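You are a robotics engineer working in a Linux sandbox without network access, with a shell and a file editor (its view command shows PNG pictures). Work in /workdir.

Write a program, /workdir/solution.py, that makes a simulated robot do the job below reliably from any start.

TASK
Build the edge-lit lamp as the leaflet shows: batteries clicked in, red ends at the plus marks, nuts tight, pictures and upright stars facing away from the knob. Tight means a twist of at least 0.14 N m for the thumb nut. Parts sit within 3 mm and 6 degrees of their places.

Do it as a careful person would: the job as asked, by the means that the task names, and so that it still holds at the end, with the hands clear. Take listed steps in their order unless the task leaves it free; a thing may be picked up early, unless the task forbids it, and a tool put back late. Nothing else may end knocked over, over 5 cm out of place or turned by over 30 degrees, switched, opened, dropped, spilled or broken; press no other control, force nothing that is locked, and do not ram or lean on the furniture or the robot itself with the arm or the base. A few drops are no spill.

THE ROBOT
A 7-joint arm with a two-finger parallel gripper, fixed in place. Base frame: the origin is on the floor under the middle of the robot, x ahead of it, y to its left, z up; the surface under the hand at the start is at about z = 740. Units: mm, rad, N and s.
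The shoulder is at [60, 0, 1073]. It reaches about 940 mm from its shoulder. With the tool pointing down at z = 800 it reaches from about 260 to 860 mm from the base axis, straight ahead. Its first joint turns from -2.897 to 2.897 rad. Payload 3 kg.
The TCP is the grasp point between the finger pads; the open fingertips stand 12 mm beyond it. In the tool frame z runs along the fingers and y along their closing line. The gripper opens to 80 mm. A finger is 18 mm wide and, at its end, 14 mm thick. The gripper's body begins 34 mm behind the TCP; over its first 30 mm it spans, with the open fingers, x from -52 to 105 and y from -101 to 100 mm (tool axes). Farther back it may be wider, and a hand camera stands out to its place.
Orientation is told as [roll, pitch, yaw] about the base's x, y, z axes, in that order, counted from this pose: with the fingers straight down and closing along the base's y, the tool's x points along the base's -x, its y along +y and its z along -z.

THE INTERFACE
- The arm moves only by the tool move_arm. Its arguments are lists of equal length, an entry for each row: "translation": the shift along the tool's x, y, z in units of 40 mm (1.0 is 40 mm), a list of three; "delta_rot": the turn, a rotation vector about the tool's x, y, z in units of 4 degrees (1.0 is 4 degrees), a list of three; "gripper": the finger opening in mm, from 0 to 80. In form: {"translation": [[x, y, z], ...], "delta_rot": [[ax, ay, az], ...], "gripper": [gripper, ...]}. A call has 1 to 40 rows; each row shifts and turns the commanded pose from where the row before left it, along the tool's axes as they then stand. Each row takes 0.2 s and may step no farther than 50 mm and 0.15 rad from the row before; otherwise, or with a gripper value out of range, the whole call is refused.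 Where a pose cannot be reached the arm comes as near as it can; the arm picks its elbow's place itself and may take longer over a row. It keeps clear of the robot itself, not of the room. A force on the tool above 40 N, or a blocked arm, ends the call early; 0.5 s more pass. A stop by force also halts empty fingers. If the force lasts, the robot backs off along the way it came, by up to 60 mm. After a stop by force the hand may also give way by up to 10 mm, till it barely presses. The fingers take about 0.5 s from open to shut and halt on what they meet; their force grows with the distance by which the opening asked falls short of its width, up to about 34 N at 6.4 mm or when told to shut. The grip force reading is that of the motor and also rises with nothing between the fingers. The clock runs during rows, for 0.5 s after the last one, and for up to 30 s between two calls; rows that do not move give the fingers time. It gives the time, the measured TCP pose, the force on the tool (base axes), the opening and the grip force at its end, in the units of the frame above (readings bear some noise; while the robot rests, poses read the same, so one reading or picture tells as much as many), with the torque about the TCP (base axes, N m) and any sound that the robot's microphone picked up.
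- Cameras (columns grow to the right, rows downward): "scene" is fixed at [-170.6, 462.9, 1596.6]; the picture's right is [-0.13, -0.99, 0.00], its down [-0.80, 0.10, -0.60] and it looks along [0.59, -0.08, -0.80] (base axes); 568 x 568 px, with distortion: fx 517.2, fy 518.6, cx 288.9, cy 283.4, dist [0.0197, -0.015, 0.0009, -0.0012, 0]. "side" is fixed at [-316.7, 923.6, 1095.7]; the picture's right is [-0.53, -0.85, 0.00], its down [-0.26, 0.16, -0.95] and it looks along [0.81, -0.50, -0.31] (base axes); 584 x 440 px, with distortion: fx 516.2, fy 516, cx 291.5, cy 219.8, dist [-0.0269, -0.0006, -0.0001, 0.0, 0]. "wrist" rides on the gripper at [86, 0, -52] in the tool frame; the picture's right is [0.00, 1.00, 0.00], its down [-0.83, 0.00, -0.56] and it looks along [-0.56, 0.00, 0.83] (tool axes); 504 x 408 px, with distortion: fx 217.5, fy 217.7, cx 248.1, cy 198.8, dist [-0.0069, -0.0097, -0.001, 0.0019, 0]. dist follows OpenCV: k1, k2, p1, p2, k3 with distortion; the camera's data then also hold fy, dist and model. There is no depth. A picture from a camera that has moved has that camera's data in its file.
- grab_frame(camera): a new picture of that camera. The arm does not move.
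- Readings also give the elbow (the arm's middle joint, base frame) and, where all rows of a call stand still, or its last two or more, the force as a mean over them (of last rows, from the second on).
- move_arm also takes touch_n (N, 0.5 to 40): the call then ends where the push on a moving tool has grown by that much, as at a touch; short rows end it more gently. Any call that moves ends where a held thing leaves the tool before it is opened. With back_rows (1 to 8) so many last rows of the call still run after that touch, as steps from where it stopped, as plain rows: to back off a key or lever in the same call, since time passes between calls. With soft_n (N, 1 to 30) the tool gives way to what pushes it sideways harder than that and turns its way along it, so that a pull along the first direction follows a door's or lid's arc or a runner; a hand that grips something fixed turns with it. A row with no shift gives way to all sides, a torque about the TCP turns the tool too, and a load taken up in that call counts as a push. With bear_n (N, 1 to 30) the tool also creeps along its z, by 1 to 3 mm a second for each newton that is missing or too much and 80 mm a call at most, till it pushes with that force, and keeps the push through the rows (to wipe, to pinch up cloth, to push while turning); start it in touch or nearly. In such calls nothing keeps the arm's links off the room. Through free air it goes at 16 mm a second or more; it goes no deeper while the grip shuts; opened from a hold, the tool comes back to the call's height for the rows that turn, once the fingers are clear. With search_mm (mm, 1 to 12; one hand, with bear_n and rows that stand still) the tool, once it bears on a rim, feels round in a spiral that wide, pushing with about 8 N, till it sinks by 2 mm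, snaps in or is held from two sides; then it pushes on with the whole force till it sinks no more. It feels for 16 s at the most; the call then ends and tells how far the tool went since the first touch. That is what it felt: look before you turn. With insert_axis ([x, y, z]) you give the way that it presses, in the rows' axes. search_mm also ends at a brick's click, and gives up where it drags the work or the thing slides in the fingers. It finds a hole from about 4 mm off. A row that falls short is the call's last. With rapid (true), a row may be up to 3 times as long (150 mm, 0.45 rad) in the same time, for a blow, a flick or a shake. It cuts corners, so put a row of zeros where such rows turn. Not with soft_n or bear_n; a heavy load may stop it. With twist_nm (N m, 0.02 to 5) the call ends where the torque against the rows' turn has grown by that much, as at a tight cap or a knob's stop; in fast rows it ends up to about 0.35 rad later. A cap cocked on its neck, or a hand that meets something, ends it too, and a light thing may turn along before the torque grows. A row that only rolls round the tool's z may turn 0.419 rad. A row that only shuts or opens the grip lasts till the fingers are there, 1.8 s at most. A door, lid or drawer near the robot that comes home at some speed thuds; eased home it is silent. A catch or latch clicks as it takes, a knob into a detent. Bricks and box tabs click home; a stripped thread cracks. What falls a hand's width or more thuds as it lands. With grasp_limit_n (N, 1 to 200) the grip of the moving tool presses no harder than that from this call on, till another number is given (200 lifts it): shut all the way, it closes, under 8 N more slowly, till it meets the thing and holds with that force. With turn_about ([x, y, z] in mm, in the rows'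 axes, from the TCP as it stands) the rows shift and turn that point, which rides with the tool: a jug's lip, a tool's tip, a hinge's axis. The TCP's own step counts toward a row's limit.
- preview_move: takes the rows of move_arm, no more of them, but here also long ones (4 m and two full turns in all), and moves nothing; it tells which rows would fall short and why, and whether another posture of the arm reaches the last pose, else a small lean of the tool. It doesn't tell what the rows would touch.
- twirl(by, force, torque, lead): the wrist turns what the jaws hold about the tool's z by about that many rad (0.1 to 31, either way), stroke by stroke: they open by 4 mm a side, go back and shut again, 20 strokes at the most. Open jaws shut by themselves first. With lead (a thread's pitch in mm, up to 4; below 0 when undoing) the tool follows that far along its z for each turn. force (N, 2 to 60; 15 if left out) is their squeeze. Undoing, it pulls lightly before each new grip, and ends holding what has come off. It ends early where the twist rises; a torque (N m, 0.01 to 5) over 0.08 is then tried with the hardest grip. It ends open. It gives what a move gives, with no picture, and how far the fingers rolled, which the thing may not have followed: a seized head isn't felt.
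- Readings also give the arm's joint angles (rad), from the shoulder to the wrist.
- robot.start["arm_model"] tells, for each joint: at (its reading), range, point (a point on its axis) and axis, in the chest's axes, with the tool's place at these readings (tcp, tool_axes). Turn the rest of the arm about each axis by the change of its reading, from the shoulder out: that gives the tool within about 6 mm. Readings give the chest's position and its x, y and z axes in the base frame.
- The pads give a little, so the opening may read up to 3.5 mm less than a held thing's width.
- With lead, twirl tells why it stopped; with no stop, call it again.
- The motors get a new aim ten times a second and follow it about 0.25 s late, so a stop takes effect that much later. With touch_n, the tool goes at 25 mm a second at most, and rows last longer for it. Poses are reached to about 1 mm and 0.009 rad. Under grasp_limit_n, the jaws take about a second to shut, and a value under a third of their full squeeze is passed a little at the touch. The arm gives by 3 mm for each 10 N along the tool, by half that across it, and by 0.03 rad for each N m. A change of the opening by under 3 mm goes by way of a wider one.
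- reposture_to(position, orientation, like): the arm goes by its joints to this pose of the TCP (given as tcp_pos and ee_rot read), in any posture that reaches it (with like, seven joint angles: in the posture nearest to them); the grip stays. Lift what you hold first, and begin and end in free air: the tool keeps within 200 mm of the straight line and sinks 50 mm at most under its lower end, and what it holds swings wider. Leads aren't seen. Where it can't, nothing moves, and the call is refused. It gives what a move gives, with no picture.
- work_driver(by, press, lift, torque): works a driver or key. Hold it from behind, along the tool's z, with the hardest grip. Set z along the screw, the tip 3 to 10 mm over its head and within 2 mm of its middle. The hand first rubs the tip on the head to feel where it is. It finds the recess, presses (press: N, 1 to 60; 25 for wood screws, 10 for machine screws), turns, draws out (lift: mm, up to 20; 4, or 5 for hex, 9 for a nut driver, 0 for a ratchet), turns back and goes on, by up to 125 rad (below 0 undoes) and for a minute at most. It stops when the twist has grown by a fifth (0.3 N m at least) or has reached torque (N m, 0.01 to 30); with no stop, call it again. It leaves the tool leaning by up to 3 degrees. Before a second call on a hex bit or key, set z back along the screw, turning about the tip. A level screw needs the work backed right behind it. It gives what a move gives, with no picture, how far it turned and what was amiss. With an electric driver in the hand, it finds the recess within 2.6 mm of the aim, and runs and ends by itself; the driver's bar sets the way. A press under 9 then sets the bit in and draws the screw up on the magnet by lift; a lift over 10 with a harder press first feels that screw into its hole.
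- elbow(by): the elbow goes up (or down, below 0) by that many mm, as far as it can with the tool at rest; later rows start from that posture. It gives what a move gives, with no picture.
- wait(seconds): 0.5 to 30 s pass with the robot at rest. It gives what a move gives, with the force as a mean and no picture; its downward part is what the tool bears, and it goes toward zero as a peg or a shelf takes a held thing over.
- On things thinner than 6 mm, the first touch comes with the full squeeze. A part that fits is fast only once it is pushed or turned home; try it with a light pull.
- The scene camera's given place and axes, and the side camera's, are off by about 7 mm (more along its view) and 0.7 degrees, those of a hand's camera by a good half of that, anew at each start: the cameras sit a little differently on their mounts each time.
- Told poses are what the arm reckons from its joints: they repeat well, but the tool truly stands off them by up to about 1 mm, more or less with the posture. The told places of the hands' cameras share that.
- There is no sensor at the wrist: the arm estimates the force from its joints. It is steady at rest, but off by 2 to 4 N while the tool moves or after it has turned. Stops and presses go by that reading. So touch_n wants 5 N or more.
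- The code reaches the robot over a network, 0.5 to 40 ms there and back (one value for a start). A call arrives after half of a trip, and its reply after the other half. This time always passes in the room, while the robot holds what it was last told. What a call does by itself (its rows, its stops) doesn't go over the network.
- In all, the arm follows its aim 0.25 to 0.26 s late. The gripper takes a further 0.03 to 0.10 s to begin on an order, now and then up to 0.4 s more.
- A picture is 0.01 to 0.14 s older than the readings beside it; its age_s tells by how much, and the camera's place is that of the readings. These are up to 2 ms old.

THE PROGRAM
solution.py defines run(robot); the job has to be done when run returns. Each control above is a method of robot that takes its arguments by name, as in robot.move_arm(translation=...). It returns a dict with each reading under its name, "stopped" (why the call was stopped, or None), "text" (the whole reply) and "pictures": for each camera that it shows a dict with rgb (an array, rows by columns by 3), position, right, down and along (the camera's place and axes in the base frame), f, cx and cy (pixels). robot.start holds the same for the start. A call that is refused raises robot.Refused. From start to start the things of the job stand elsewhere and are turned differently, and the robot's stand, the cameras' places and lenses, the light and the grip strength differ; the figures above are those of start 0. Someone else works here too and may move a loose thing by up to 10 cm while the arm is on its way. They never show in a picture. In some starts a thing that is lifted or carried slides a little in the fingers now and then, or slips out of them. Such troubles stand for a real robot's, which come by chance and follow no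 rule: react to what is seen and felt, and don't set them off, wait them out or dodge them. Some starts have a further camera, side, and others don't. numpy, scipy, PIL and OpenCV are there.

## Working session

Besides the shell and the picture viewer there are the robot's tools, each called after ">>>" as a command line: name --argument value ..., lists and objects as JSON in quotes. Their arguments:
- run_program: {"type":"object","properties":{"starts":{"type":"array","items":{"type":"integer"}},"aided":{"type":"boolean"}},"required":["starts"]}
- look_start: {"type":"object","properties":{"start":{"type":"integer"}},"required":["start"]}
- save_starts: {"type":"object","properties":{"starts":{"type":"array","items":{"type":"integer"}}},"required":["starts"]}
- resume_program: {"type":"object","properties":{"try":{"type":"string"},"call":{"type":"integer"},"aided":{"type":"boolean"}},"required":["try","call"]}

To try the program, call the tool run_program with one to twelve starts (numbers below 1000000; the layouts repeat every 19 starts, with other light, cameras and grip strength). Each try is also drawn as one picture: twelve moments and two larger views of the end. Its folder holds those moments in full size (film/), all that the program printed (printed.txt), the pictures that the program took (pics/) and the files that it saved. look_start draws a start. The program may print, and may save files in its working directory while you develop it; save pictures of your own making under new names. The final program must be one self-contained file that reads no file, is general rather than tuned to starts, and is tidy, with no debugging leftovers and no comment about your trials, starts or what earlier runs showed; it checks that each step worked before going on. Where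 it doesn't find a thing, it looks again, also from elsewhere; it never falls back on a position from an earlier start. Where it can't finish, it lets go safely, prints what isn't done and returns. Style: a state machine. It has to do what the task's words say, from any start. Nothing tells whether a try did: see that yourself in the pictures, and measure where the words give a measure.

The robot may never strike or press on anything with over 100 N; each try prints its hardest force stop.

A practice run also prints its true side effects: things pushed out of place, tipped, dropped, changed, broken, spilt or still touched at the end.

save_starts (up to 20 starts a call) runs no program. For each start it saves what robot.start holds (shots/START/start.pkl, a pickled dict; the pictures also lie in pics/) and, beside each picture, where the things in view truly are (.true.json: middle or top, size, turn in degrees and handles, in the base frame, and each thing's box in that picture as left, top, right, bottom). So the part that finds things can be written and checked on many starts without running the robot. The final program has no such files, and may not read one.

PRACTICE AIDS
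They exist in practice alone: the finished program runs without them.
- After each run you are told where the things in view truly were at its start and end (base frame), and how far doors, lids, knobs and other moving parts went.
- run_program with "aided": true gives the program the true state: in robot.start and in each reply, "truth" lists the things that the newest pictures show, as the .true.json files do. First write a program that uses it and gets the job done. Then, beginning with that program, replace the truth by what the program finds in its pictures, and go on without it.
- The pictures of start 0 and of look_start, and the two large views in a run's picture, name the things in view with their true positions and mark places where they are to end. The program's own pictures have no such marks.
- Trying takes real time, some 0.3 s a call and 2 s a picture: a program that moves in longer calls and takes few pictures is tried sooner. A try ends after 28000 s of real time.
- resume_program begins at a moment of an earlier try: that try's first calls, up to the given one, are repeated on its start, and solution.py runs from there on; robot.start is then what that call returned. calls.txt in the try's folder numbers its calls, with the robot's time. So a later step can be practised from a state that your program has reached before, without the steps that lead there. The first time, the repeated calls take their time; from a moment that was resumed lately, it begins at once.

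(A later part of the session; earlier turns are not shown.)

```bash
cd /workdir && cat dev/ghost.py; cut -c1-400 /tmp/ghost.txt | head -30
```

```text
# runs the real Job on a kinematic ghost arm, from saved surveys
exec(open('/workdir/dev/p1.py').read().split("def simulate")[0])
import pickle
def dump(j): pass
OUT=[]
def note(*a, when=True):
    if a[0]=='STEP':
        if a[3] or a[5]>2.5 or a[2]=='pink pane': OUT.append(f"{'park-' if a[3] else ''}{a[2]}({a[5]}{' %s %.1f'%(a[7][[0,2]],a[8][0]) if 'pane' in a[2] and 'panel' not in a[2] else ''})")
        G.ctx=a[2]
    elif a[0]=='SETBACK': OUT.append('!'+str(a[1]).upper())
    elif a[0]==' base way' and not a[2]: OUT.append(f'base{a[1][[0,1,5]].round()}')
    elif a[0]==' pull': OUT.append(f'rack{a[1]}{a[2]}')
    elif a[0]==' deck at': OUT.append('pulldeck')
    elif a[0]=='STATE':
        G.state=a[1]
        if os.environ.get('TR'): sys.stdout.write(a[1]+' '+' '.join(OUT[-1:])+'\n'); sys.stdout.flush()
def print(*a,**k): OUT.append(' '.join(map(str,a))) if not ':' in str(a[0]) or 'Not' in a[0] else 0
class G: state=ctx=''; seen=set(); t=0
def flag(s):
    k=(s.split('=')[0],G.state,G.ctx)
    if k not in G.seen: G.seen.add(k); OUT.append(f'[{G.state[:4]} {G.ctx}: {s}]')
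class Robot:
    class Refused(Exception): pass
    def __init__(s,i): s.start=load(f'/workdir/shots/{i}/start.pkl')
def ghost(k):
    i=k%19; R=np.random.default_rng(k); OUT.clear(); G.seen=set(); t0=time.time(); job=Job(Robot(i)); h=job.hand; a=h.arm; B=job.bench
    if i==7: job.floor=restore_bench(B,load(sorted(glob.glob(f'/workdir/runs/020_start45/s0*.pkl'))[0]))
    elif i<12: job.floor=restore_bench(B,load(sorted(glob.glob(f'/workdir/runs/012_start{i+19}/s0*.pkl'))[0]))
    else:
        B0,F=bench_of(i); B.__dict__.update({k:v for k,v in B0.__dict__.items() if k!='chain'}); F.bench=B; job.floor=F
    job.rack_home=B.rack.pose; im0=draw(B,job.floor); a.opening=0
    def check(p,target):
        s=CH.stretch(p)-FULL_STRETCH
        if s>3: flag(f'stretch={s:.0f}')
        cl=B.cloud(target,*[B.battens]*(G.ctx=='deck')); cl=cl[norm(cl-p[:3,3],axis=1)<300]
        f,m=B.room(p,a.gap,cl)
        if f<-1 and G.state not in('PULL_RACK','RETURN_RACK','PULL_DECK'): flag(f'finger={f:.1f}')
        if m<1 and G.state not in('PULL_RACK','RETURN_RACK','PLACE_BASE'): flag(f'palm={m:.1f}')
    def rows(poses,**o):
        if 'grasp_limit_n' in o: a.gap=(19 if G.state=='PLACE_BASE' else job.plan.grip.width-1) if a.opening==0 else a.opening
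        elif not h.held and G.state not in('PLACE_BASE','TIGHTEN'): a.gap=a.opening
        for p in poses[::-3]: check(p,B.base if G.state=='PLACE_BASE' else job.plan and job.plan.part if G.state!='FIT' or h.held else None)
        a.aim=a.pose=poses[-1]; a.stopped=None; a.heard='snap'; j=CH.solve(a.pose); a.joints=a.joints if j is None else j; return True
    def swing(goal,j):
        r=h._way_room(a.joints,j,B.cloud())
        if r<8: flag(f'way={r:.0f}')
        a.aim=a.pose=goal; a.joints=j; a.stopped=None; return True
    def feel(step,**o):
        if o.get('touch_n') in (14,20) and G.state in('FIT','LEVEL'): a.move(shift(z=-9 if G.state=='FIT' else -16)@a.aim); G.state=='LEVEL' and OUT.append(f'level{a.aim[:2,3].round()}'); return False
        if G.state in('FIT','PARK') and G.ctx not in('pink pane','green pane'): step=step+(4 if G.ctx=='battery' and G.state=='FIT' else 2.5)*UP
        a.move(shift(*step)@a.aim); return True
    def twirl(**o):
        cl=B.cloud(B.fitted[job.step]); r=min(B.room(a.pose@turn(z=q),30,cl)[1] for q in turns(24))
        if r<5: flag(f'twirl={r:.0f}')
        a.stopped='torque asked'; return 37
    a._rows,a.swing,a.feel,a.twirl=rows,swing,feel,twirl
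    if os.environ.get('MISS'):
        low=h.lower
        h.lower=lambda seat,misses: low(seat,misses)+5*(h.held.name in PANELS and misses==0)
    h.picture=lambda:None; h.sight=lambda b,v:True; h.sight_held=lambda v,s:None; h.lean_of=lambda p,v:np.eye(4); globals()['extent']=lambda *a:99; B.find_parts=lambda *a,**k:None
    def survey(): OUT.append('SURVEY'); return State.GIVE_UP
    job.survey=survey
    def recover(): return None
    if not os.environ.get('MISS'): job.recover=recover
    if k>=19:
        jig=lambda p,d,r: p@flat(*R.normal(0,d,2),0,R.normal(0,r))
        for p in B.loose:
            if p.look: p.pose=jig(p.pose,.8,.01)
        B.move_lamp(jig(B.base.pose,.5,.003))
        pd,sb,pu,pick=h.put_down,h.slide_base,h.push,job.pick
        def put_down(goal):
            pd(goal); p=B.loose[-1]; p.pose=jig(p.pose,1,.03)
        def slide_base(plan,way):
            sb(plan,way); B.move_lamp(jig(B.base.pose,3,.025))
        def push(body,grips,d):
            p=pu(body,grips,d); return jig(p,abs(d)/40,abs(d)/2500)
        events={int(R.integers(0,6)):'move'} if R.random()<.7 else {}
        for _ in range(R.integers(0,3)): events.setdefault(int(R.integers(0,16)),'drop')
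        count=[0]
        def picking():
            part=job.plan.part
            if not part.look or part.name=='deck': return pick()
            count[0]+=1; ev=events.get(count[0]-1)
            if not ev: return pick()
            plan=job.floor.clearance(B.bodies(part)); here=part.pose[:3,3]
            for _ in range(400):
                kind=B.kinds[part.name]; yaw=yaw_of(part.pose)
                if ev=='move': spot=here[:2]+R.uniform(30,100)*unit(R.normal(size=2))
                else:
                    if kind.postures: kind=kind.postures[R.choice([0,2,2,2,3] if 'bar' in part.name else [0,1,2])]
                    spot=here[:2]+R.normal(0,20,2)+(B.base.pose[:2,3]-here[:2])*max(0,R.uniform(-1,1)); yaw+=R.normal(0,.3)
                new=kind.at(flat(*spot,B.table+kind.rest,yaw))
                if job.floor.read(plan,in_plan(apply(new.pose,new.points))).min()>(12 if ev=='move' else 4) and 380<CH.distance(new.pose[:3,3])<820:
                    B.remove(part); B.loose.append(new); OUT.append(f'<{ev} {part.name} {qi(new)}>'); job.setbacks+=1; return State.CHOOSE
            return pick()
        h.put_down,h.slide_base,h.push,job.pick=put_down,slide_base,push,picking
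        job.recover=lambda:(State.CHOOSE if not h.held else None)
    job.run(State.CHOOSE)
    if k>=19:
        bad='built' not in OUT[-1]; O=[o for o in OUT if 'battery: finger=-1' not in o and not o.startswith('pink pane(')]
        O=[o for o,b in zip(O,['']+O) if o!=b]
        OUT[:]=O if bad else ['ok',f"parks{sum(o.startswith('park') for o in OUT)}"]+[o for o in O if o[0] in '[!']
        if bad: pickle.dump(dict(table=B.table,fixed=[b.pose for b in (B.base,B.rack,B.mat,B.battens)],loose=[(p.name,p.pose) for p in B.loose],quarters=[qi(p) for p in B.loose],fitted={i:(p.name,p.pose) for i,p in B.fitted.items()},floor=(job.floor.corner,job.floor.strange)),open(f'/tmp/g{k}.pkl','wb'))
    sys.stdout.write(f'{k}/{i}: '+' '.join(OUT)+f' {time.time()-t0:.0f}s\n'); sys.stdout.flush()
    im=np.ascontiguousarray(np.hstack([im0,draw(B,job.floor)])); cv2.putText(im,str(k),(5,20),0,.7,(255,0,0),2); return im
if __name__=='__main__':
    from multiprocessing import Pool
    L=[x for a in sys.argv[1:] for x in (range(*map(int,a.split(':'))) if ':' in a else [int(a)])] or range(19)
    out(Pool(2).map(ghost,L,1)[:6],2)
1/1: park-battery(0.0) park-nut(0.2) park-battery(1.8) base[-20. -70. 300.] [FIT battery: finger=-1.6] star panel(3.9) pink pane(2.4 [-48.  60.] 0.8) The lamp is built. 30s
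2/2: park-blue bar(0.0) base[-14. -52. 200.] [FIT battery: finger=-1.6] rack28[] battery(5.2) pink pane(0.6 [ 21. 109.] -0.3) The lamp is built. 35s
3/3: park-nut(0.1) base[ -106.    -3. -1300.] [FIT battery: finger=-1.6] pulldeck pulldeck pink pane(1.0 [ 21. 109.] 0.0) The lamp is built. 22s
4/4: [FIT battery: finger=-1.6] battery(3.7) pink pane(0.6 [ 21. 109.] -0.3) The lamp is built. 21s
6/6: base[ -17.  -39. -100.] [FIT battery: finger=-1.6] star panel(3.9) park-nut(0.8) pink pane(4.9 [ 23. 114.] 0.3) green pane(2.7 [-50.  74.] 0.8) The lamp is built. 23s
8/8: park-pink bar(0.3) base[-26. -30. 200.] [FIT battery: finger=-1.6] park-battery(3.0) [PICK battery: finger=-2.0] park-nut(1.5) pink pane(0.6 [ 21. 109.] -0.3) The lamp is built. 27s
9/9: base[-36.  -5.   0.] [FIT battery: finger=-1.6] park-nut(1.9) pink pane(3.0 [-48.  60.] 0.8) [FIT pink pane: palm=-0.0] The lamp is built. 21s
10/10: park-nut(0.0) park-battery(0.0) park-pink bar(0.1) base[   5. -103.  400.] [FIT battery: finger=-1.6] battery(3.0) star panel(3.9) park-nut(1.4) pink pane(2.5 [-48.  60.] 0.8) The lamp is built. 27s
7/7: park-nut(0.0) park-nut(0.0) park-nut(0.0) base[   56.    58. -1600.] park-pink bar(8.2) [FIT battery: finger=-1.6] park-battery(2.7) rack130[] park-battery(4.3) pink pane(0.6 [ 21. 109.] -0.3) green pane(4.3 [-55.  77.] 0.6) The lamp is built. 106s
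11/11: base[-35.  -9. 200.] [FIT battery: finger=-1.6] park-battery(4.9) pink pane(0.6 [ 21. 109.] -0.3) The lamp is built. 36s
16/16: park-battery(1.0) base[-28. -28. 200.] [FIT battery: finger=-1.6] park-battery(2.1) pulldeck pink pane(1.8 [ 21. 109.] 0.0) The lamp is built. 24s
multiprocessing.pool.RemoteTraceback: 
"""
Traceback (most recent call last):
  File "/workdir/dev/ghost.py", line 98, in ghost
    job.run(State.CHOOSE)
    ~~~~~~~^^^^^^^^^^^^^^
  File "/workdir/src/l_job.py", line 62, in run
    state = getattr(self, state.name.lower())()
  File "/workdir/src/l_job.py", line 401, in search
    hand.look_in_slot(next(iter(bench.named(thing.name)), thing))
    ~~~~~~~~~~~~~~~~~^^^^^^^^^^^^^^^^^^^^^^^^^^^^^^^^^^^^^^^^^^^^
  File "/workdir/src/k_handler.py", line 104, in look_in_slot
    slide = slide_in_slot(sheet.at(middle), view, bench.bodies(sheet))
  File "/workdir/src/k_handler.py", line 28, in slide_in_slot
```

```bash
cd /workdir && cat src/l_job.py
```

```text
# ---------------------------------------------------------------------------- the job

# Rounds of pictures: the distance from the shoulder, and bearings from where the fixed camera looks.
SURVEY_ROUNDS = ((600, (-0.33, 0.1, 0.53)), (470, (-0.35, 0.0, 0.35, 0.7)), (730, (-0.25, 0.0, 0.3, 0.7)))
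RACK_PULLS = (28, 45, 65, 90, 110, 130, 150)
STEPS_BEFORE_PANELS = len(ROWS) + len(CLIPS)
# Limits for each of the leaflet's steps.
MOST_SETBACKS, MOST_CHOICES, MOST_STRAIGHTENINGS, MOST_REGRIPS = 12, 30, 12, 10
# A part that is straightened again is pressed and drawn with more effort, in so many grades.
EFFORTS = 4
# Where to aim beside a seat, by the number of times that the part has not gone in.
DITHERS = ((0, 0), (0, 0), (2, 0), (-2, 0), (0, 1.5), (0, -1.5))


class State(Enum):
    SURVEY = auto()
    CHOOSE = auto()
    PLACE_BASE = auto()
    PULL_RACK = auto()
    PULL_DECK = auto()
    RIGHT_PART = auto()
    PICK = auto()
    PARK = auto()
    LEVEL = auto()
    FIT = auto()
    TIGHTEN = auto()
    VERIFY = auto()
    PRESS = auto()
    STRAIGHTEN = auto()
    REGRIP_NUT = auto()
    RECOVER = auto()
    SEARCH = auto()
    RETURN_RACK = auto()
    FINISH = auto()
    GIVE_UP = auto()


class Job:
    """The state machine. Each state is a method that does its work and names the next state."""

    def __init__(self, robot):
        self.hand, self.refused = Handler(robot), robot.Refused
        self.bench, self.floor = self.hand.bench, None
        self.plan, self.seat, self.sought, self.rack_home = None, None, None, None
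        # Steps whose part is in the lamp but may not be home, was felt to be home, or is a nut not yet tight.
        self.doubtful, self.felt, self.slack = set(), set(), set()
        self.leaning, self.straightened = {}, Counter()
        self.reached, self.setbacks, self.choices, self.misses = 0, 0, 0, 0

    @property
    def step(self):
        """The first of the leaflet's steps that isn't done, or None."""
        undone = {*range(len(STEPS))} - {*self.bench.fitted} | self.doubtful | self.slack
        return min(undone, default=None)

    def run(self, state=State.SURVEY):
        while state:
            try:
                note('STATE', state.name, state is State.CHOOSE and dump(self) or '')
                state = getattr(self, state.name.lower())()
            except (Setback, self.refused) as trouble:
                print(f"{state.name}: {trouble}")
                note('SETBACK', trouble)
                self.setbacks += getattr(trouble, "weight", 1)
                if state is State.GIVE_UP:
                    return
                state = State.RECOVER if self.setbacks <= MOST_SETBACKS else State.GIVE_UP

    def survey(self):
        hand, bench, views = self.hand, self.bench, []
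        scene = View(hand.arm.picture("scene"))
        middle = hand.chain.bearing(scene.ground(scene.centre, bench.table)[0])
        for distance, bearings in SURVEY_ROUNDS:
            first = not views
            views += hand.sweep(middle + np.array(bearings), distance)
            if self.floor is None and not self._find_stations(views):
                continue
            bench.find_parts(views, only_missing=not first)
            self.floor = Floor(bench, views)
            note('found', [(p.name, p.pose[:3, 3].round().tolist()) for p in bench.loose], bench.table, six(MOUNT, hand.mount))
            if not any(bench.missing(name) for name in bench.kinds):
                return State.CHOOSE
        if self.floor is None:
            raise Setback("the base and the rack were not both found")
        if self.step not in (None, *bench.fitted) and not bench.named(STEPS[self.step][0]):
            raise DeadEnd(f"no {STEPS[self.step][0]} was found")
        return State.CHOOSE

    def _find_stations(self, views):
        """Finds the base, the rack and the mat, and calibrates the camera on the base."""
        hand, bench = self.hand, self.bench
        bases = bench.search(bench.base, BASE_LOOK, bench.table + PLATE_HEIGHT, views)
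        if not (bases and bench.find_rack(views)):
            return False
        bench.base.pose = bases[0].pose
        hand.calibrate()
        for view in views:
            view.pose = view.tool @ hand.mount
        bench.find_rack(views)
        self.rack_home = bench.rack.pose
        for mat in bench.search(bench.mat, MAT_LOOK, bench.table, views, least=0.66):
            bench.mat.pose = mat.pose
        return True

    def choose(self):
        bench, step = self.bench, self.step
        if self.leaning:
            return State.STRAIGHTEN
        if step is None:
            return State.RETURN_RACK
        if step > self.reached:
            self.reached, self.setbacks, self.choices, self.misses = step, 0, 0, 0
        self.choices += 1
        if self.choices > MOST_CHOICES:
            return State.GIVE_UP
        self.sought, self.seat = bench.fitted.get(step), None
        if step in self.doubtful:
            return State.PRESS
        if step in self.slack:
            return State.REGRIP_NUT
        name = STEPS[step][0]
        if not bench.named(name) and name in RACK_SLOTS:
            self.sought = bench.kinds[name]
            raise DeadEnd(f"the {name} was not found")
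        if not bench.named(name):
            bench.upset.add(name)
            return State.SURVEY
        self.sought = max(bench.named(name), key=lambda part: part.better is not None)
        if self.sought.better:
            return State.RIGHT_PART
        if step <= STEPS_BEFORE_PANELS and self.floor.base_margin() < (-10 if bench.fitted else 0):
            return State.PLACE_BASE
        if self._plan_step():
            return State.PICK
        if self.choices == 1:
            return State.SEARCH
        return State.PULL_DECK if name == "deck" else State.PULL_RACK

    def _plan_step(self):
        """Plans to fit the next part, or else to bring it where it is easier to take; false if neither can be done."""
        bench, (name, seat) = self.bench, STEPS[self.step]
        parts = bench.named(name)
        goals = [bench.base.pose @ seat @ parts[0].release @ flip for flip in parts[0].flips]
        self.plan = best_plan(bench, parts, goals)
        if self.plan:
            self.seat = inv(bench.base.pose) @ self.plan.goal
            return True
        return name not in (*RACK_SLOTS, "deck") and self._plan_parking(parts)

    def _plan_parking(self, parts, shunned=()):
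        """Plans to put one of the parts where it is out of the way and easy to take; false if none can be taken."""
        for most in (1, 6):
            plans = [best_plan(self.bench, [part], self.floor.parking(part, shunned, most), False) for part in parts]
            self.plan, self.seat = min(filter(None, plans), key=lambda plan: plan.cost, default=None), None
            if self.plan:
                return True
        return False

    def place_base(self):
        bench, self.sought = self.bench, self.bench.base
        small = [part for part in bench.loose if part.look and part.name != "deck"]
        way, blocking = self.floor.base_way(small)
        while blocking:
            note(' base way', six(way[0], way[-1]), [p.name for p in blocking])
            if self._plan_parking(blocking, [bench.base.at(pose) for pose in way]):
                return State.PICK
            small = [part for part in small if part not in blocking]
            way, blocking = self.floor.base_way(small)
        note(' base way', six(way[0], way[-1]), [])
        for leg in (way, way[:len(way) // 2 + 1]):
            plan = best_slide(bench, leg)
            if plan:
                self.hand.slide_base(plan, leg)
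                self.hand.look_at_lamp()
                self.choices += 1
                return State.PLACE_BASE if len(leg) < len(way) and self.choices < MOST_CHOICES else State.CHOOSE
        raise DeadEnd("no post of the base can be reached")

    def _helps(self, rack_pose):
        """Whether the next part could be taken with the rack at another pose."""
        now = self.bench.rack.pose
        self.bench.move_rack(rack_pose)
        possible = self._plan_step()
        self.bench.move_rack(now)
        return possible

    def pull_rack(self):
        bench, rack = self.bench, self.bench.filled_rack()
        pulled = -apply(inv(self.rack_home), rack.pose[:3, 3])[1]
        distance = next((distance for distance in RACK_PULLS if pulled + distance < RACK_PULLS[-1] + 10
                         and self._helps(rack.pose @ shift(y=6 - distance))), None)
        if distance is None or not bench.named("green pane"):
            raise DeadEnd(f"the {STEPS[self.step][0]} can't be reached")
        way = [rack.at(rack.pose @ shift(y=-y)) for y in np.linspace(10, distance + 5, 6)]
        blocking = [body for body in bench.bodies(bench.rack, *bench.racked())
                    if min(moved.distance(apply(body.pose, body.points)) for moved in way) < 2]
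        note(' pull', distance, [p.name for p in blocking])
        if blocking:
            if all(body in bench.loose for body in blocking) and self._plan_parking(blocking, way):
                return State.PICK
            raise DeadEnd(f"the {blocking[0].name} is in the rack's way")
        self.sought, self.seat = bench.rack, None
        bench.move_rack(self.hand.push(bench.rack, BEHIND_GREEN_PANE, -distance))
        self.hand.look_at_rack()
        return State.CHOOSE

    def pull_deck(self):
        deck = self.bench.named("deck")[0]
        if norm((deck.pose - self.bench.battens.pose)[:2, 3]) > 40:
            raise DeadEnd("the deck can't be reached")
        deck.pose = self.hand.push(deck, BEYOND_DECK_SLOT, -35)
        self.bench.find_parts([self.hand.view_of(deck.pose[:3, 3], distance=320.0)])
        note(' deck at', [six(self.bench.battens.pose, d.pose) for d in self.bench.named("deck")])
        return State.CHOOSE

    def right_part(self):
        """Plans to set a toppled part down in a better posture, or else to bring it where there is room for that."""
        bench, part = self.bench, self.sought
        choices = [([goal for spot in spots for goal in part.turned(spot)], True)
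                   for spots in self.floor.clearings(part, part.better)]
        choices.append((self.floor.clearings(part, part)[0], False))
        plans = (best_plan(bench, [part], goals, direct, self.floor.clutter(part)) for goals, direct in choices)
        self.plan, self.seat = next(filter(None, plans), None), None
        note(' right', qi(part), [len(c[0]) for c in choices], bool(self.plan))
        if self.plan is None:
            raise DeadEnd(f"the toppled {part.name} can't be reached")
        return State.PICK

    def pick(self):
        note('STEP', self.step, self.plan.part.name, 'PARK' * (self.seat is None), 'cost', round(self.plan.cost, 1), 'grip', (g := self.plan.grip).hold[:3, 3].round(), g.hold[:3, 2], round(g.hold[0, 0], 1), 'skew', offset(g.hold, g.pick)[3:].round(1))
        self.sought = self.plan.part
        self.hand.take(self.plan)
        self.doubtful &= {*self.bench.fitted}
        return State.PARK if self.seat is None else self._fitting()

    def _fitting(self):
        return State.LEVEL if self.misses and self.plan.part.name in PANELS else State.FIT

    def park(self):
        self.hand.put_down(self.plan.goal)
        self.sought = self.bench.loose[-1]
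        if self.plan.part.better:
            self.bench.find_parts([self.hand.view_of(self.sought.pose[:3, 3])])
            note(' found', [(qi(p), p.pose[:3, 3].round().tolist(), round(yaw_of(p.pose), 1)) for p in self.bench.named(self.sought.name)])
        return State.CHOOSE

    def level(self):
        """Stands the held panel on bare table, since a miss may have turned it between the fingers."""
        hand, part, hold = self.hand, self.plan.part, self.plan.grip.hold
        standing = best_stand(self.bench, [spot @ hold for spot in self.floor.clearings(part, part)[1]], hand.arm.pose)
        if standing is not None:
            hand.held.pose = inv(hold)
            hand.travel(raised(standing, 50))
            hand.level(standing, height=16, depth=23, force=20)
        return State.FIT

    def fit(self):
        hand, part = self.hand, self.plan.part
        seat = shift(*DITHERS[self.misses % len(DITHERS)]) @ self.seat
        hand.align(seat, suspect=self.misses > 0 and part.name not in PANELS)
        if part.name == "nut" and self.choices < MOST_REGRIPS and hand.off_centre():
            return self._put_back()
        self.misses += 1
        if part.name == "battery":
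            short = 0.0 if hand.click_in(seat) else math.inf
        else:
            short = hand.lower(seat, self.misses - 1)
        if short > max(SEAT_TOLERANCE, 0.3 * part.depth * (part.name not in PANELS)):
            raise Setback(f"the {part.name} did not go in")
        if part.name == "nut":
            self._enter(part, doubtful=False)
            return State.TIGHTEN
        if part.name in ("left panel", "right panel"):
            hand.square_camera()
        hand.let_go(over=part.rise)
        self._enter(part, doubtful=short > SEAT_TOLERANCE)
        return State.VERIFY

    def _put_back(self):
        """Turns the plan into one of setting the held part down where it lay, to be looked at and taken anew."""
        self.plan.goal, self.seat = self.plan.part.pose, None
        self.bench.upset.add(self.plan.part.name)
        return State.PARK

    def _seated(self, part):
        """The part of this step as it lies in its seat, turned the way it was to be let go."""
        seat = STEPS[self.step][1]
        return part.at(self.bench.base.pose @ flat(*seat[:3, 3], yaw_of(self.seat)))

    def _enter(self, part, doubtful):
        """Notes that the part of this step is in the lamp."""
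        step = self.step
        self.bench.fitted[step] = self._seated(part)
        self.felt.discard(step)
        if doubtful:
            self.doubtful.add(step)
        if part.name == "nut":
            self.slack.add(step)

    def tighten(self):
        step = self.step
        self.doubtful.add(step)
        rolled = self.hand.tighten(self.bench.fitted[step])
        note(' rolled', round(rolled, 1))
        self.slack.remove(step)
        if rolled > 0.85 * THREAD_ANGLE:
            self.doubtful.remove(step)
        self.hand.let_go()
        return State.VERIFY

    def verify(self):
        """Looks whether the newest part sits in its place, and whether the others that lie open still do."""
        bench, view = self.bench, self.hand.look_at_lamp()
        newest, deck = next(reversed(bench.fitted)), bench.lamp()
        self.leaning = {}
        for step, part in bench.fitted.items():
            covered = deck is not bench.base and part.pose[2, 3] < deck.pose[2, 3] and not part.name.endswith("pane")
            in_view = not covered and extent(part, view, bench.bodies(part)) >= LEAST_EXTENT
            lean = self.hand.lean_of(part, view) if in_view else None
            if lean is None and (in_view or step == newest) and step not in self.felt:
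                self.doubtful.add(step)
            if lean is not None and part.askew(lean) and self.straightened[step] < MOST_STRAIGHTENINGS:
                self.leaning[step] = lean
        return State.CHOOSE

    def straighten(self):
        step = min(self.leaning)
        self.sought, self.seat = self.bench.fitted[step], None
        self.straightened[step] += 1
        self.hand.press(self.sought, self.leaning.pop(step), (self.straightened[step] - 1) % EFFORTS)
        note(' STRAIGHT', self.sought.name)
        return State.VERIFY

    def press(self):
        """Presses a doubtful part home and feels its height. What stays proud is taken up again."""
        bench, step = self.bench, self.step
        part = bench.fitted[step]
        proud = self.hand.press(part)
        note(' PROUD', part.name, proud)
        if proud is not None and proud < -3:
            bench.remove(part)
            self.doubtful.remove(step)
            self.slack.discard(step)
            raise Setback(f"the {part.name} is not in its place")
        if proud is None or proud < SEAT_TOLERANCE:
            self.doubtful.remove(step)
            self.felt.add(step)
            return State.CHOOSE
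        if part.name == "nut":
            self.slack.add(step)
            return State.REGRIP_NUT
        if part.name.endswith("bar") and self.straightened[step] < EFFORTS:
            middle = bench.base.pose[:3, 3] + ROWS["pink"] * bench.base.pose[:3, 1]
            outward = sorted(part.leans[1:], key=lambda lean: -norm(apply(part.pose @ lean, 18 * UP) - middle))
            self.leaning[step] = outward[self.straightened[step] % 2]
            return State.STRAIGHTEN
        seat = STEPS[step][1]
        self.seat = seat @ part.release @ inv(bench.base.pose @ seat) @ part.pose
        self.plan = best_plan(bench, [part], [part.pose])
        if self.plan is None:
            raise Setback(f"the {part.name} does not sit in its place")
        self.plan.grip = self.plan.grip.higher(proud)
        return State.PICK

    def regrip_nut(self):
        bench, step = self.bench, self.step
        nut = bench.fitted[step]
        plan = best_plan(bench, [nut], [nut.pose])
        if plan is None:
            raise DeadEnd("the nut can't be reached")
        self.doubtful.add(step)
        self.hand.grasp(plan)
        return State.TIGHTEN

    def recover(self):
        hand = self.hand
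        if not hand.held:
            hand.let_go()
            return State.SURVEY if self.floor is None else State.SEARCH
        hand.go(raised(hand.arm.aim, hand.held.depth + 10), speed=40)
        if self.seat is None:
            return State.PARK
        if self.setbacks % 3 == 0 and hand.held.name not in RACK_SLOTS:
            return self._put_back()
        hand.look_at_lamp()
        return self._fitting()

    def search(self):
        """Looks for the thing last gone for: where it lay and, if it was lost on the way, where it was to go."""
        hand, bench, thing = self.hand, self.bench, self.sought
        lost = thing is not None and thing.name in bench.kinds and bench.missing(thing.name)
        if lost:
            bench.upset.add(thing.name)
        if thing in (None, bench.base, *bench.fitted.values()) or self.step in bench.fitted:
            hand.look_at_lamp()
        elif thing is bench.rack:
            hand.look_at_rack()
        elif thing.name in RACK_SLOTS:
            hand.look_in_slot(next(iter(bench.named(thing.name)), thing))
        elif not lost and thing not in bench.loose:
            return State.CHOOSE
        elif self.setbacks % 4 == 3 and thing.better is None:
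            bench.remove(thing)
            return State.SURVEY
        else:
            bench.upset |= {thing.name} if self.setbacks > 1 else set()
            bench.find_parts([hand.view_of(thing.pose[:3, 3], (0.0, 0.0, 0.9, -0.9)[self.setbacks % 4])])
            note(' found', [(qi(p), p.pose[:3, 3].round().tolist(), round(yaw_of(p.pose), 1)) for p in bench.named(thing.name)])
        if lost and bench.missing(thing.name):
            view = hand.look_at_lamp()
            if self.seat is not None and hand.lean_of(self._seated(thing), view) is not None:
                self._enter(thing, doubtful=True)
            bench.find_parts([view], only_missing=True)
        return State.CHOOSE

    def return_rack(self):
        bench = self.bench
        distance = -apply(inv(self.rack_home), bench.rack.pose[:3, 3])[1]
        if distance < 35:
            return State.FINISH
        self.sought = bench.rack
        bench.move_rack(self.hand.push(bench.rack, BEFORE_RACK_STEP, distance))
        self.hand.look_at_rack()
        return State.RETURN_RACK

    def finish(self):
        self.hand.stand_clear()
        print("The lamp is built.")

    def give_up(self):
        first = len(STEPS) if self.step is None else self.step
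        print("Not done:", ", ".join(name for name, _ in STEPS[first:]) or "putting the rack back")
        if self.hand.held:
            self.hand.put_down(self.plan.part.pose)
        else:
            self.hand.let_go()
        self.hand.stand_clear()


def run(robot):
    Job(robot).run()
```

```bash
cd /workdir && cat src/k_handler.py
```

```text
# ---------------------------------------------------------------------------- handling parts

STANDING = np.array([5, 5, 0.3, 0.001, 0.001, 0.04])
FIRMLY_HELD = np.array([2.0, 0.25, 0.6, 0.004, 0.01, 0.004])
HELD_TRUE = np.array([2.0, 0.01, 0.6, 0.0001, 0.01, 0.0001])
IN_SLOT = np.array([3.0, 0.6, 0.5, 0.02, 0.005, 0.005])
SLID = np.array([6.0, 0.25, 6.0, 0.004, 0.2, 0.004])
SEATED = np.array([0.6, 0.6, 4.0, 0.01, 0.04, 0.005])
SEAT_TOLERANCE = 1.8
BACKLASH = 0.6
THREAD_LENGTH, THREAD_PITCH = 4.7, 0.8
THREAD_ANGLE = 2 * math.pi * THREAD_LENGTH / THREAD_PITCH
# Twists to ask for, call by call; the later ones suit a weak grip.
NUT_TORQUES = (0.19,) * 6 + (0.165, 0.145)
TWIRL_ANGLE = 10.4
NUT_GRIP_HEIGHT = 15.0


def size_of(change):
    """One figure for a shift and a turn: the turn counts as the shift that it gives 100 mm out."""
    return norm(change * [1, 1, 1, 100, 100, 100])


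def slide_in_slot(sheet, view, others):
    """How far along its slot a view shows a sheet to stand; None if it doesn't show it there."""
    fits = [measure(sheet.at(sheet.pose @ shift(x)), [view], others, IN_SLOT, (4, 2))[:2] for x in range(-40, 41, 4)]
    slide, share = max(((offset(sheet.pose, pose)[0], share) for pose, share in fits),
                       key=lambda fit: fit[1] - abs(fit[0]) / 400)
    note(' slide', round(slide, 1), round(share, 2))
    return slide if share > 0.5 else None


class Handler(Worker):
    """Takes parts up and puts them into their places."""

    def _besides(self, view, *bodies):
        return self.bench.bodies(*bodies) + ([self.held.at(view.tool @ self.held.pose)] if self.held else [])

    def _tracked(self, body, view, sigma, *members):
        """The pose at which a view shows a body, or None."""
        pose, share = track(body, view, self._besides(view, body, *members), sigma)
        note(' seen', body.name, six(body.pose, pose), round(share, 2))
        if share > 0.6 or share > 0.4 and size_of(offset(body.pose, pose)) < 3:
            return flat(*pose[:3, 3], yaw_of(body.pose if body.name == "nut" and len(body.spins) == 1 else pose))
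        return None

    def sight(self, body, view):
        """Renews a body's pose, or that of what it stands in; false if the view should show it there but doesn't."""
        bench = self.bench
        if body in (bench.rack, *bench.racked()):
            pose = self._tracked(bench.filled_rack(), view, STANDING, bench.rack, *bench.racked())
            if pose is not None:
                bench.move_rack(raised(pose, bench.table + RACK_FLOOR - pose[2, 3]))
        elif body in (bench.base, *bench.fitted.values()):
            if self.held and extent(bench.lamp(), view, self._besides(view, bench.lamp())) < 2 * LEAST_EXTENT:
                return True
            pose = self._tracked(bench.lamp(), view, STANDING)
            if pose is not None:
                bench.move_lamp(pose)
        else:
            pose = self._tracked(body, view, RESTING)
            if pose is not None:
                body.pose = pose
            if body.postures and body.name in bench.upset:
                twin, share, _ = recognise(body, view, bench.bodies(body), True)
                note(' posture', [p.solids for p in body.postures].index(twin.solids), round(share, 2), six(body.pose, twin.pose))
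                if share > 0.6 and not twin.lies_like(body):
                    bench.remove(body)
                    bench.loose.append(twin)
                    return False
        return pose is not None

    def look_at_lamp(self):
        """Finds the lamp anew from above, and gives the picture."""
        bench = self.bench
        for side, distance in ((0.0, 230.0), (0.9, 300.0), (-0.9, 300.0)):
            lamp = bench.lamp()
            view = self.view_of(lamp.pose[:3, 3] + 30 * UP, side, distance)
            if self.sight(bench.base, view):
                return view
            look = BASE_LOOK if lamp is bench.base else DECK_LOOK
            for found in bench.search(lamp, look, lamp.pose[2, 3], [view], near=lamp.pose[:3, 3]):
                bench.move_lamp(found.pose)
                return view
        raise Setback("the lamp was not found")

    def look_at_rack(self):
        """Finds the rack anew from above, and gives the picture."""
        bench = self.bench
        for side in (0.0, 0.9, -0.9):
            view = self.view_of(bench.rack.pose[:3, 3] + 50 * UP, side, 300.0)
            if self.sight(bench.rack, view) or bench.find_rack([view]):
                return view
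        raise Setback("the rack was not found")

    def look_in_slot(self, sheet):
        """Looks for a sheet all along its slot of the rack, from several sides if need be, and notes its place."""
        bench, view = self.bench, self.look_at_rack()
        middle = bench.rack.pose @ shift(y=RACK_SLOTS[sheet.name])
        for side in (None, 0.9, -0.9):
            view = view if side is None else self.view_of(middle[:3, 3] + 30 * UP, side, 260.0)
            slide = slide_in_slot(sheet.at(middle), view, bench.bodies(sheet))
            note(' slot', sheet.name, slide)
            if slide is not None:
                bench.remove(sheet)
                bench.slides[sheet.name] = slide
                bench.loose.append(sheet.at(bench.slot(sheet.name)))
                return

    def lean_of(self, part, view):
        """How a view shows a part to stand off its pose; None if it doesn't show the part there."""
        others = self.bench.bodies(part)
        fits = [(*measure(part.at(part.pose @ lean), [view], others, SEATED, (4, 2))[:2], lean) for lean in part.leans]
        pose, share, lean = max(fits, key=lambda fit: fit[1] - 0.3 * abs(offset(part.pose, fit[0])[3]))
        note(' SEATED', part.name, six(part.pose, pose), round(share, 2), when=share < 0.7 and part.name != 'nut' or 'pane' in part.name.split() or part is self.bench.fitted.get(max(self.bench.fitted, default=0)))
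        if share > (0.25 if part.name == "nut" else 0.5) and abs((pose - part.pose @ lean)[2, 3]) < 4.5:
            return inv(part.pose) @ pose
        return None

    def sight_held(self, view, suspect):
        """Measures how the part sits in the fingers. It may have slid; where that is suspected, less proof will do."""
        held, others = self.held.at(view.tool @ self.held.pose), self.bench.bodies()
        faint = held.name == "star panel"
        pose, share, _ = measure(held, [view], others, HELD_TRUE if faint else FIRMLY_HELD, (6, 3, 2), view.tool)
        note(' held', six(view.tool, pose @ inv(self.held.pose)), round(share, 2))
        if held.name.endswith("pane"):
            pose = pose if share > 0.6 else held.pose
        elif share < 0.85 and not faint:
            slid, slid_share, _ = measure(held, [view], others, SLID, (16, 10, 6, 3, 2), view.tool)
            note(' slid', six(view.tool, slid @ inv(self.held.pose)), round(slid_share, 2))
            margin = 0.05 if suspect else 0.25 if held.name in RACK_SLOTS else 0.12
            pose = slid if slid_share > max(0.6 if suspect else 0.72, share + margin) else pose
        self.held.pose = inv(view.tool) @ pose

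    def square_camera(self):
        """A sheet lies true between the pads, so the skew that the held one seems to have is the camera's."""
        normal = self.held.pose[:3, 1] * np.sign(self.held.pose[1, 1])
        self.mount = shift(y=-normal @ self.held.pose[:3, 3]) @ turn(z=normal[0]) @ self.mount

    def approach(self, body, grip, opening, height):
        """Has a close look at a body, and brings the fingers to a height over their place; gives that place."""
        bench, tool = self.bench, body.pose @ grip.pick
        sheets = bench.racked() if body in (bench.rack, *bench.racked()) else []
        tops = [apply(sheet.pose, sheet.corners)[:, 2].max() for sheet in sheets]
        hover = raised(tool, max(HOVER, max(tops, default=0) + 20 - tool[2, 3]))
        self.travel(hover)
        if not self.sight(body, self.picture()):
            raise Setback(f"the {body.name} is not where it was")
        tool, self.arm.opening = body.pose @ grip.pick, opening
        self.go(raised(tool, hover[2, 3] - tool[2, 3]), raised(tool, height), speed=SAFE_DESCENT, rest=1)
        return tool

    def come_down(self, body, grip, opening):
        """Brings the open fingers down to their place at a body; gives that place."""
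        arm, tool = self.arm, self.approach(body, grip, opening, 22)
        arm.feel(-19 * UP, speed=18)
        arm.feel((tool[2, 3] - arm.aim[2, 3]) * UP, speed=6)
        if arm.pose[2, 3] > tool[2, 3] + 4:
            raise Setback(f"the fingers met something on the way down to the {body.name}")
        return tool

    def grasp(self, plan):
        tool = self.come_down(plan.part, plan.grip, plan.opening)
        self.arm.grip(0)
        if self.arm.stopped:
            self.arm.move(raised(self.arm.aim, 0.8))
            self.arm.grip(0)
        if not max(1.5, plan.grip.width - 4) < self.arm.gap < plan.grip.width + 2:
            raise Setback(f"the {plan.part.name} was not gripped")
        return tool

    def take(self, plan):
        arm, tool = self.arm, self.grasp(plan)
        self.held = plan.part.at(shift(*offset(arm.pose, tool)[:3] * [1, 0, 1]) @ inv(plan.grip.hold))
        self.held_gap = arm.gap
        self.bench.remove(plan.part)
        self.go(raised(arm.aim, 35), speed=40)

    def slide_base(self, plan, way):
        self.grasp(plan)
        hold = inv(self.bench.base.pose) @ self.arm.aim
        self.go(*[pose @ hold for pose in way[1:]], speed=30, rest=1)
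        self.bench.move_lamp(way[-1])
        self.let_go()

    def push(self, body, grips, distance):
        """Pushes a body along its own y with the sides of the fingers; gives the pose that it should then have."""
        grip = best_push(self.bench, body, grips)
        if grip is None:
            raise Setback(f"the {body.name} can't be pushed")
        self.come_down(body, grip, grip.width)
        way = body.pose[:3, 1] * np.sign(distance)
        free = self._free_way(way) if body is self.bench.rack else 0
        self.go(shift(*way * (free + abs(distance))) @ self.arm.aim, speed=25, rest=1)
        self.go(shift(*3 * UP - 3 * way) @ self.arm.aim, raised(self.arm.aim, 40), speed=50)
        return shift(*way * abs(distance)) @ body.pose

    def _free_way(self, way):
        """How far the fingers can go before they meet the rack or what stands in it."""
        rack, hand = self.bench.filled_rack(), apply(self.arm.pose, fingers(round(self.arm.gap)).points)
        return next((step for step in range(1, 25) if rack.distance(hand + step * way) < 0.5), 25)

    def press(self, part, lean=np.eye(4), effort=0):
        """Presses on a fitted part's top and draws it upright; gives how far it stood proud, or None.

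        A pane is drawn past upright and back, so that its foot slides to the middle of the groove.
        """
        top = top_of(part)
        aside = (apply(lean, top) - top) * [0, 1, 0]
        grip = best_push(self.bench, part, presses(*top + aside))
        if grip is None:
            return None
        arm, tool = self.arm, self.approach(part, grip, 0.0, 14)
        arm.feel(-(16 + PRESS_HOVER) * UP, touch_n=22 if part.name == "battery" else 10 + 6 * effort)
        if arm.pose[2, 3] < tool[2, 3] - PRESS_HOVER - 1.2:
            arm.feel(-3 * UP)
        proud = arm.pose[2, 3] - tool[2, 3] + PRESS_HOVER
        is_pane = part.name.endswith("pane")
        if aside.any() and (proud > SEAT_TOLERANCE or is_pane):
            depth, excesses = (4.0, (5 + effort, 1 + 0.7 * effort)) if is_pane else (1.5, [1.3 * effort])
            way, bearing = part.pose[:3, :3] @ -aside, raised(tool, proud - PRESS_HOVER - depth)
            self.go(bearing, *(shift(*way + excess * unit(way)) @ bearing for excess in excesses), speed=8, rest=1)
        self.go(raised(arm.aim, 4), raised(arm.aim, 30), speed=50)
        return proud

    def _tool_for(self, seat):
        return self.bench.base.pose @ seat @ inv(self.held.pose)

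    def level(self, standing, height, depth, force):
        """Stands the held sheet on something flat, which undoes a tilt and tells how far it has slid."""
        arm = self.arm
        self.go(raised(standing, height), speed=40)
        if arm.feel(-(height + depth) * UP, touch_n=force) and arm.pose[2, 3] < arm.aim[2, 3] + 3:
            raise Setback(f"nothing was felt under the {self.held.name}")
        note(' level', round(arm.pose[2, 3] - standing[2, 3], 1))
        self.held.pose = inv(raised(standing, arm.pose[2, 3] - standing[2, 3])) @ standing @ self.held.pose
        self.go(raised(arm.aim, 6), speed=40)

    def align(self, seat, suspect):
        """Brings the held part over its seat in the lamp, by what the camera shows of both."""
        height = self.held.depth + 9
        self.travel(raised(self._tool_for(seat), height))
        for look in range(3):
            view = self.picture()
            if not self.sight(self.bench.base, view):
                raise Setback("the lamp is not where it was")
            if look == 0 and self.held.name.endswith("pane"):
                self.level(raised(self._tool_for(shift(y=-7) @ seat), self.held.depth), height=9, depth=7, force=14)
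            else:
                self.sight_held(view, suspect and look == 0)
            hover = raised(self._tool_for(seat), height)
            if size_of(offset(self.arm.aim, hover)) < 2.5:
                return
            self.go(hover, rest=1, speed=50)

    def off_centre(self):
        """Whether the held nut has slid so far that the wrist would not turn it about its own axis."""
        bottom, top = apply(self.held.pose, lattice(0, 0, (0, 14)))
        note(' centre', bottom, top)
        return max(norm(bottom[:2]), norm(top[:2])) > 1.8 or bottom[2] > NUT_GRIP_HEIGHT + 2.5

    def _end_first(self, seat, misses):
        """Tool poses that sway one end of the held part into its opening, push it to the stop, and sway in the other.

        A miss can turn a pane between the fingers, so it is then pushed much farther, with its ends leading by turns.
        """
        part, tool = self.held, inv(self.held.pose)
        lead = max(part.ends, key=lambda end: norm(end - tool[:3, 3]))
        swing = 1.6 + 0.008 * tool[2, 3] + 0.8 * min(misses, 2)
        sway = asides = swing * np.array([1, 1, 0, -1, -1, 0] * 4)
        # The leading end's height, the other end's height above that, and the shift inward, before and after.
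        before, after = (-3.5, 5, -0.8), (-3.5, 0, -0.8)
        if part.name in PANELS:
            before, after = (-7.5, 9, -0.8), (-7.5, 4, -2.2)
            asides = np.r_[sway, min(4.0, swing + 0.011 * norm(lead - tool[:3, 3])) * np.sin(turns(12))]
        elif part.name.endswith("pane") and misses:
            before, after, lead = (-3.5, 5, -6), (-12, 0, -6), lead if misses % 2 else -lead
        along, length = unit(lead), 2 * norm(lead)
        across, slide = np.cross(UP, along), 0.0 if part.name == "deck" else 1 + 0.005 * tool[2, 3]

        def pose(height, tilt=before[1], inward=2.0 + 0.4 * (part.name in PANELS), aside=0.0, veer=0.0):
            spot = lead + (part.depth + height) * UP - inward * slide * along + aside * across
            return (self.bench.base.pose @ seat @ shift(*spot) @ turn(*(tilt * across + veer * UP) / length)
                    @ shift(*-lead) @ tool)

        return ([pose(height) for height in (8, 8, 6, 4, 2.5, 2.5)]
                + [pose(height, aside=aside) for height, aside in zip(np.linspace(2.5, before[0], len(asides)), asides)]
                + [pose(*before)] * 2
                + [pose(*stage, veer=veer) for stage, veer in zip(np.linspace(before, after, len(sway)), sway)]
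                + [pose(*after[:2], 0), pose(after[0], 0, 0)])

    def _circling(self, seat):
        """Tool poses that circle the held nut down onto its stud."""
        tool, heights = self._tool_for(seat), self.held.depth + np.linspace(2, -2.5, 24)
        return [shift(1.3 * math.cos(k), 1.3 * math.sin(k), height) @ tool for k, height in enumerate(heights)] + [
            raised(tool, heights[-1])]

    def click_in(self, seat):
        """Presses the held battery into its clip; false if it didn't click."""
        self.go(raised(self._tool_for(seat), self.held.depth + 5), speed=40, rest=1)
        self.arm.feel(-(self.held.depth + 9) * UP, touch_n=24)
        note(' short', round(self.arm.pose[2, 3] - self._tool_for(seat)[2, 3], 1), self.arm.heard)
        return "snap" in self.arm.heard

    def lower(self, seat, misses):
        """Lowers the held part into its seat, or a nut to where its thread begins; gives how far short it stopped."""
        arm, name = self.arm, self.held.name
        self.go(*(self._circling(seat) if name == "nut" else self._end_first(seat, misses)), speed=40)
        note(' entered', six(arm.aim, arm.pose))
        bottom = self._tool_for(seat)[2, 3] + (THREAD_LENGTH if name == "nut" else 0)
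        for _ in range(2):
            arm.feel((bottom - 2.5 - arm.aim[2, 3]) * UP)
            note(' short', round(arm.pose[2, 3] - bottom, 1))
            if arm.pose[2, 3] < bottom + SEAT_TOLERANCE:
                break
        return arm.pose[2, 3] - bottom

    def tighten(self, nut):
        """Turns the nut between the fingers until its twist holds; gives the angle that this took.

        The tool can creep up or down as it twirls, so it is set back to the nut's height now and then.
        """
        arm, rolled, self.held = self.arm, 0.0, None
        for torque in NUT_TORQUES:
            rolled += arm.twirl(by=TWIRL_ANGLE, force=60, torque=torque, lead=THREAD_PITCH * (rolled < THREAD_ANGLE))
            if "torque asked" in str(arm.stopped):
                arm.grip(0)
                self.go(arm.aim @ turn(z=0.3), rest=1)
                return rolled
            if arm.gap < 15:
                break
            self.go(raised(arm.aim, nut.pose[2, 3] + NUT_GRIP_HEIGHT + 1.5 - arm.aim[2, 3]), speed=20)
        raise Setback("the nut did not get tight")

    def put_down(self, goal):
        """Sets the held part down outside the lamp."""
        part = self.held
        self.travel(raised(goal @ inv(part.pose), 35))
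        self.go(raised(self.arm.aim, -5 if part.name in RACK_SLOTS else -22), speed=40)
        self.arm.feel(((goal @ inv(part.pose) - self.arm.aim)[2, 3] - 3) * UP, speed=12, touch_n=6)
        self.let_go()
        self.bench.loose.append(part.settled(goal))

    def let_go(self, over=0.0):
        """Opens the fingers as far as there is room, or wide once lifted over a neighbour, and draws them off."""
        arm, cloud = self.arm, self.bench.cloud(self.bench.base if self.held is None else None)
        way = unit(UP + (arm.pose @ self.held.pose)[:3, 2]) if self.held else UP
        if over:
            self.go(raised(arm.aim, (arm.pose - arm.aim)[2, 3] + over + BACKLASH), speed=30, rest=1)
        self.held = None
        arm.grip(arm.gap + next((spare for spare in (12, 8)
                                 if over or self.bench.room(raised(arm.pose, 3), arm.gap + spare, cloud)[0] > 1), 5))
        self.go(shift(*30 * way) @ arm.aim, speed=50)
```

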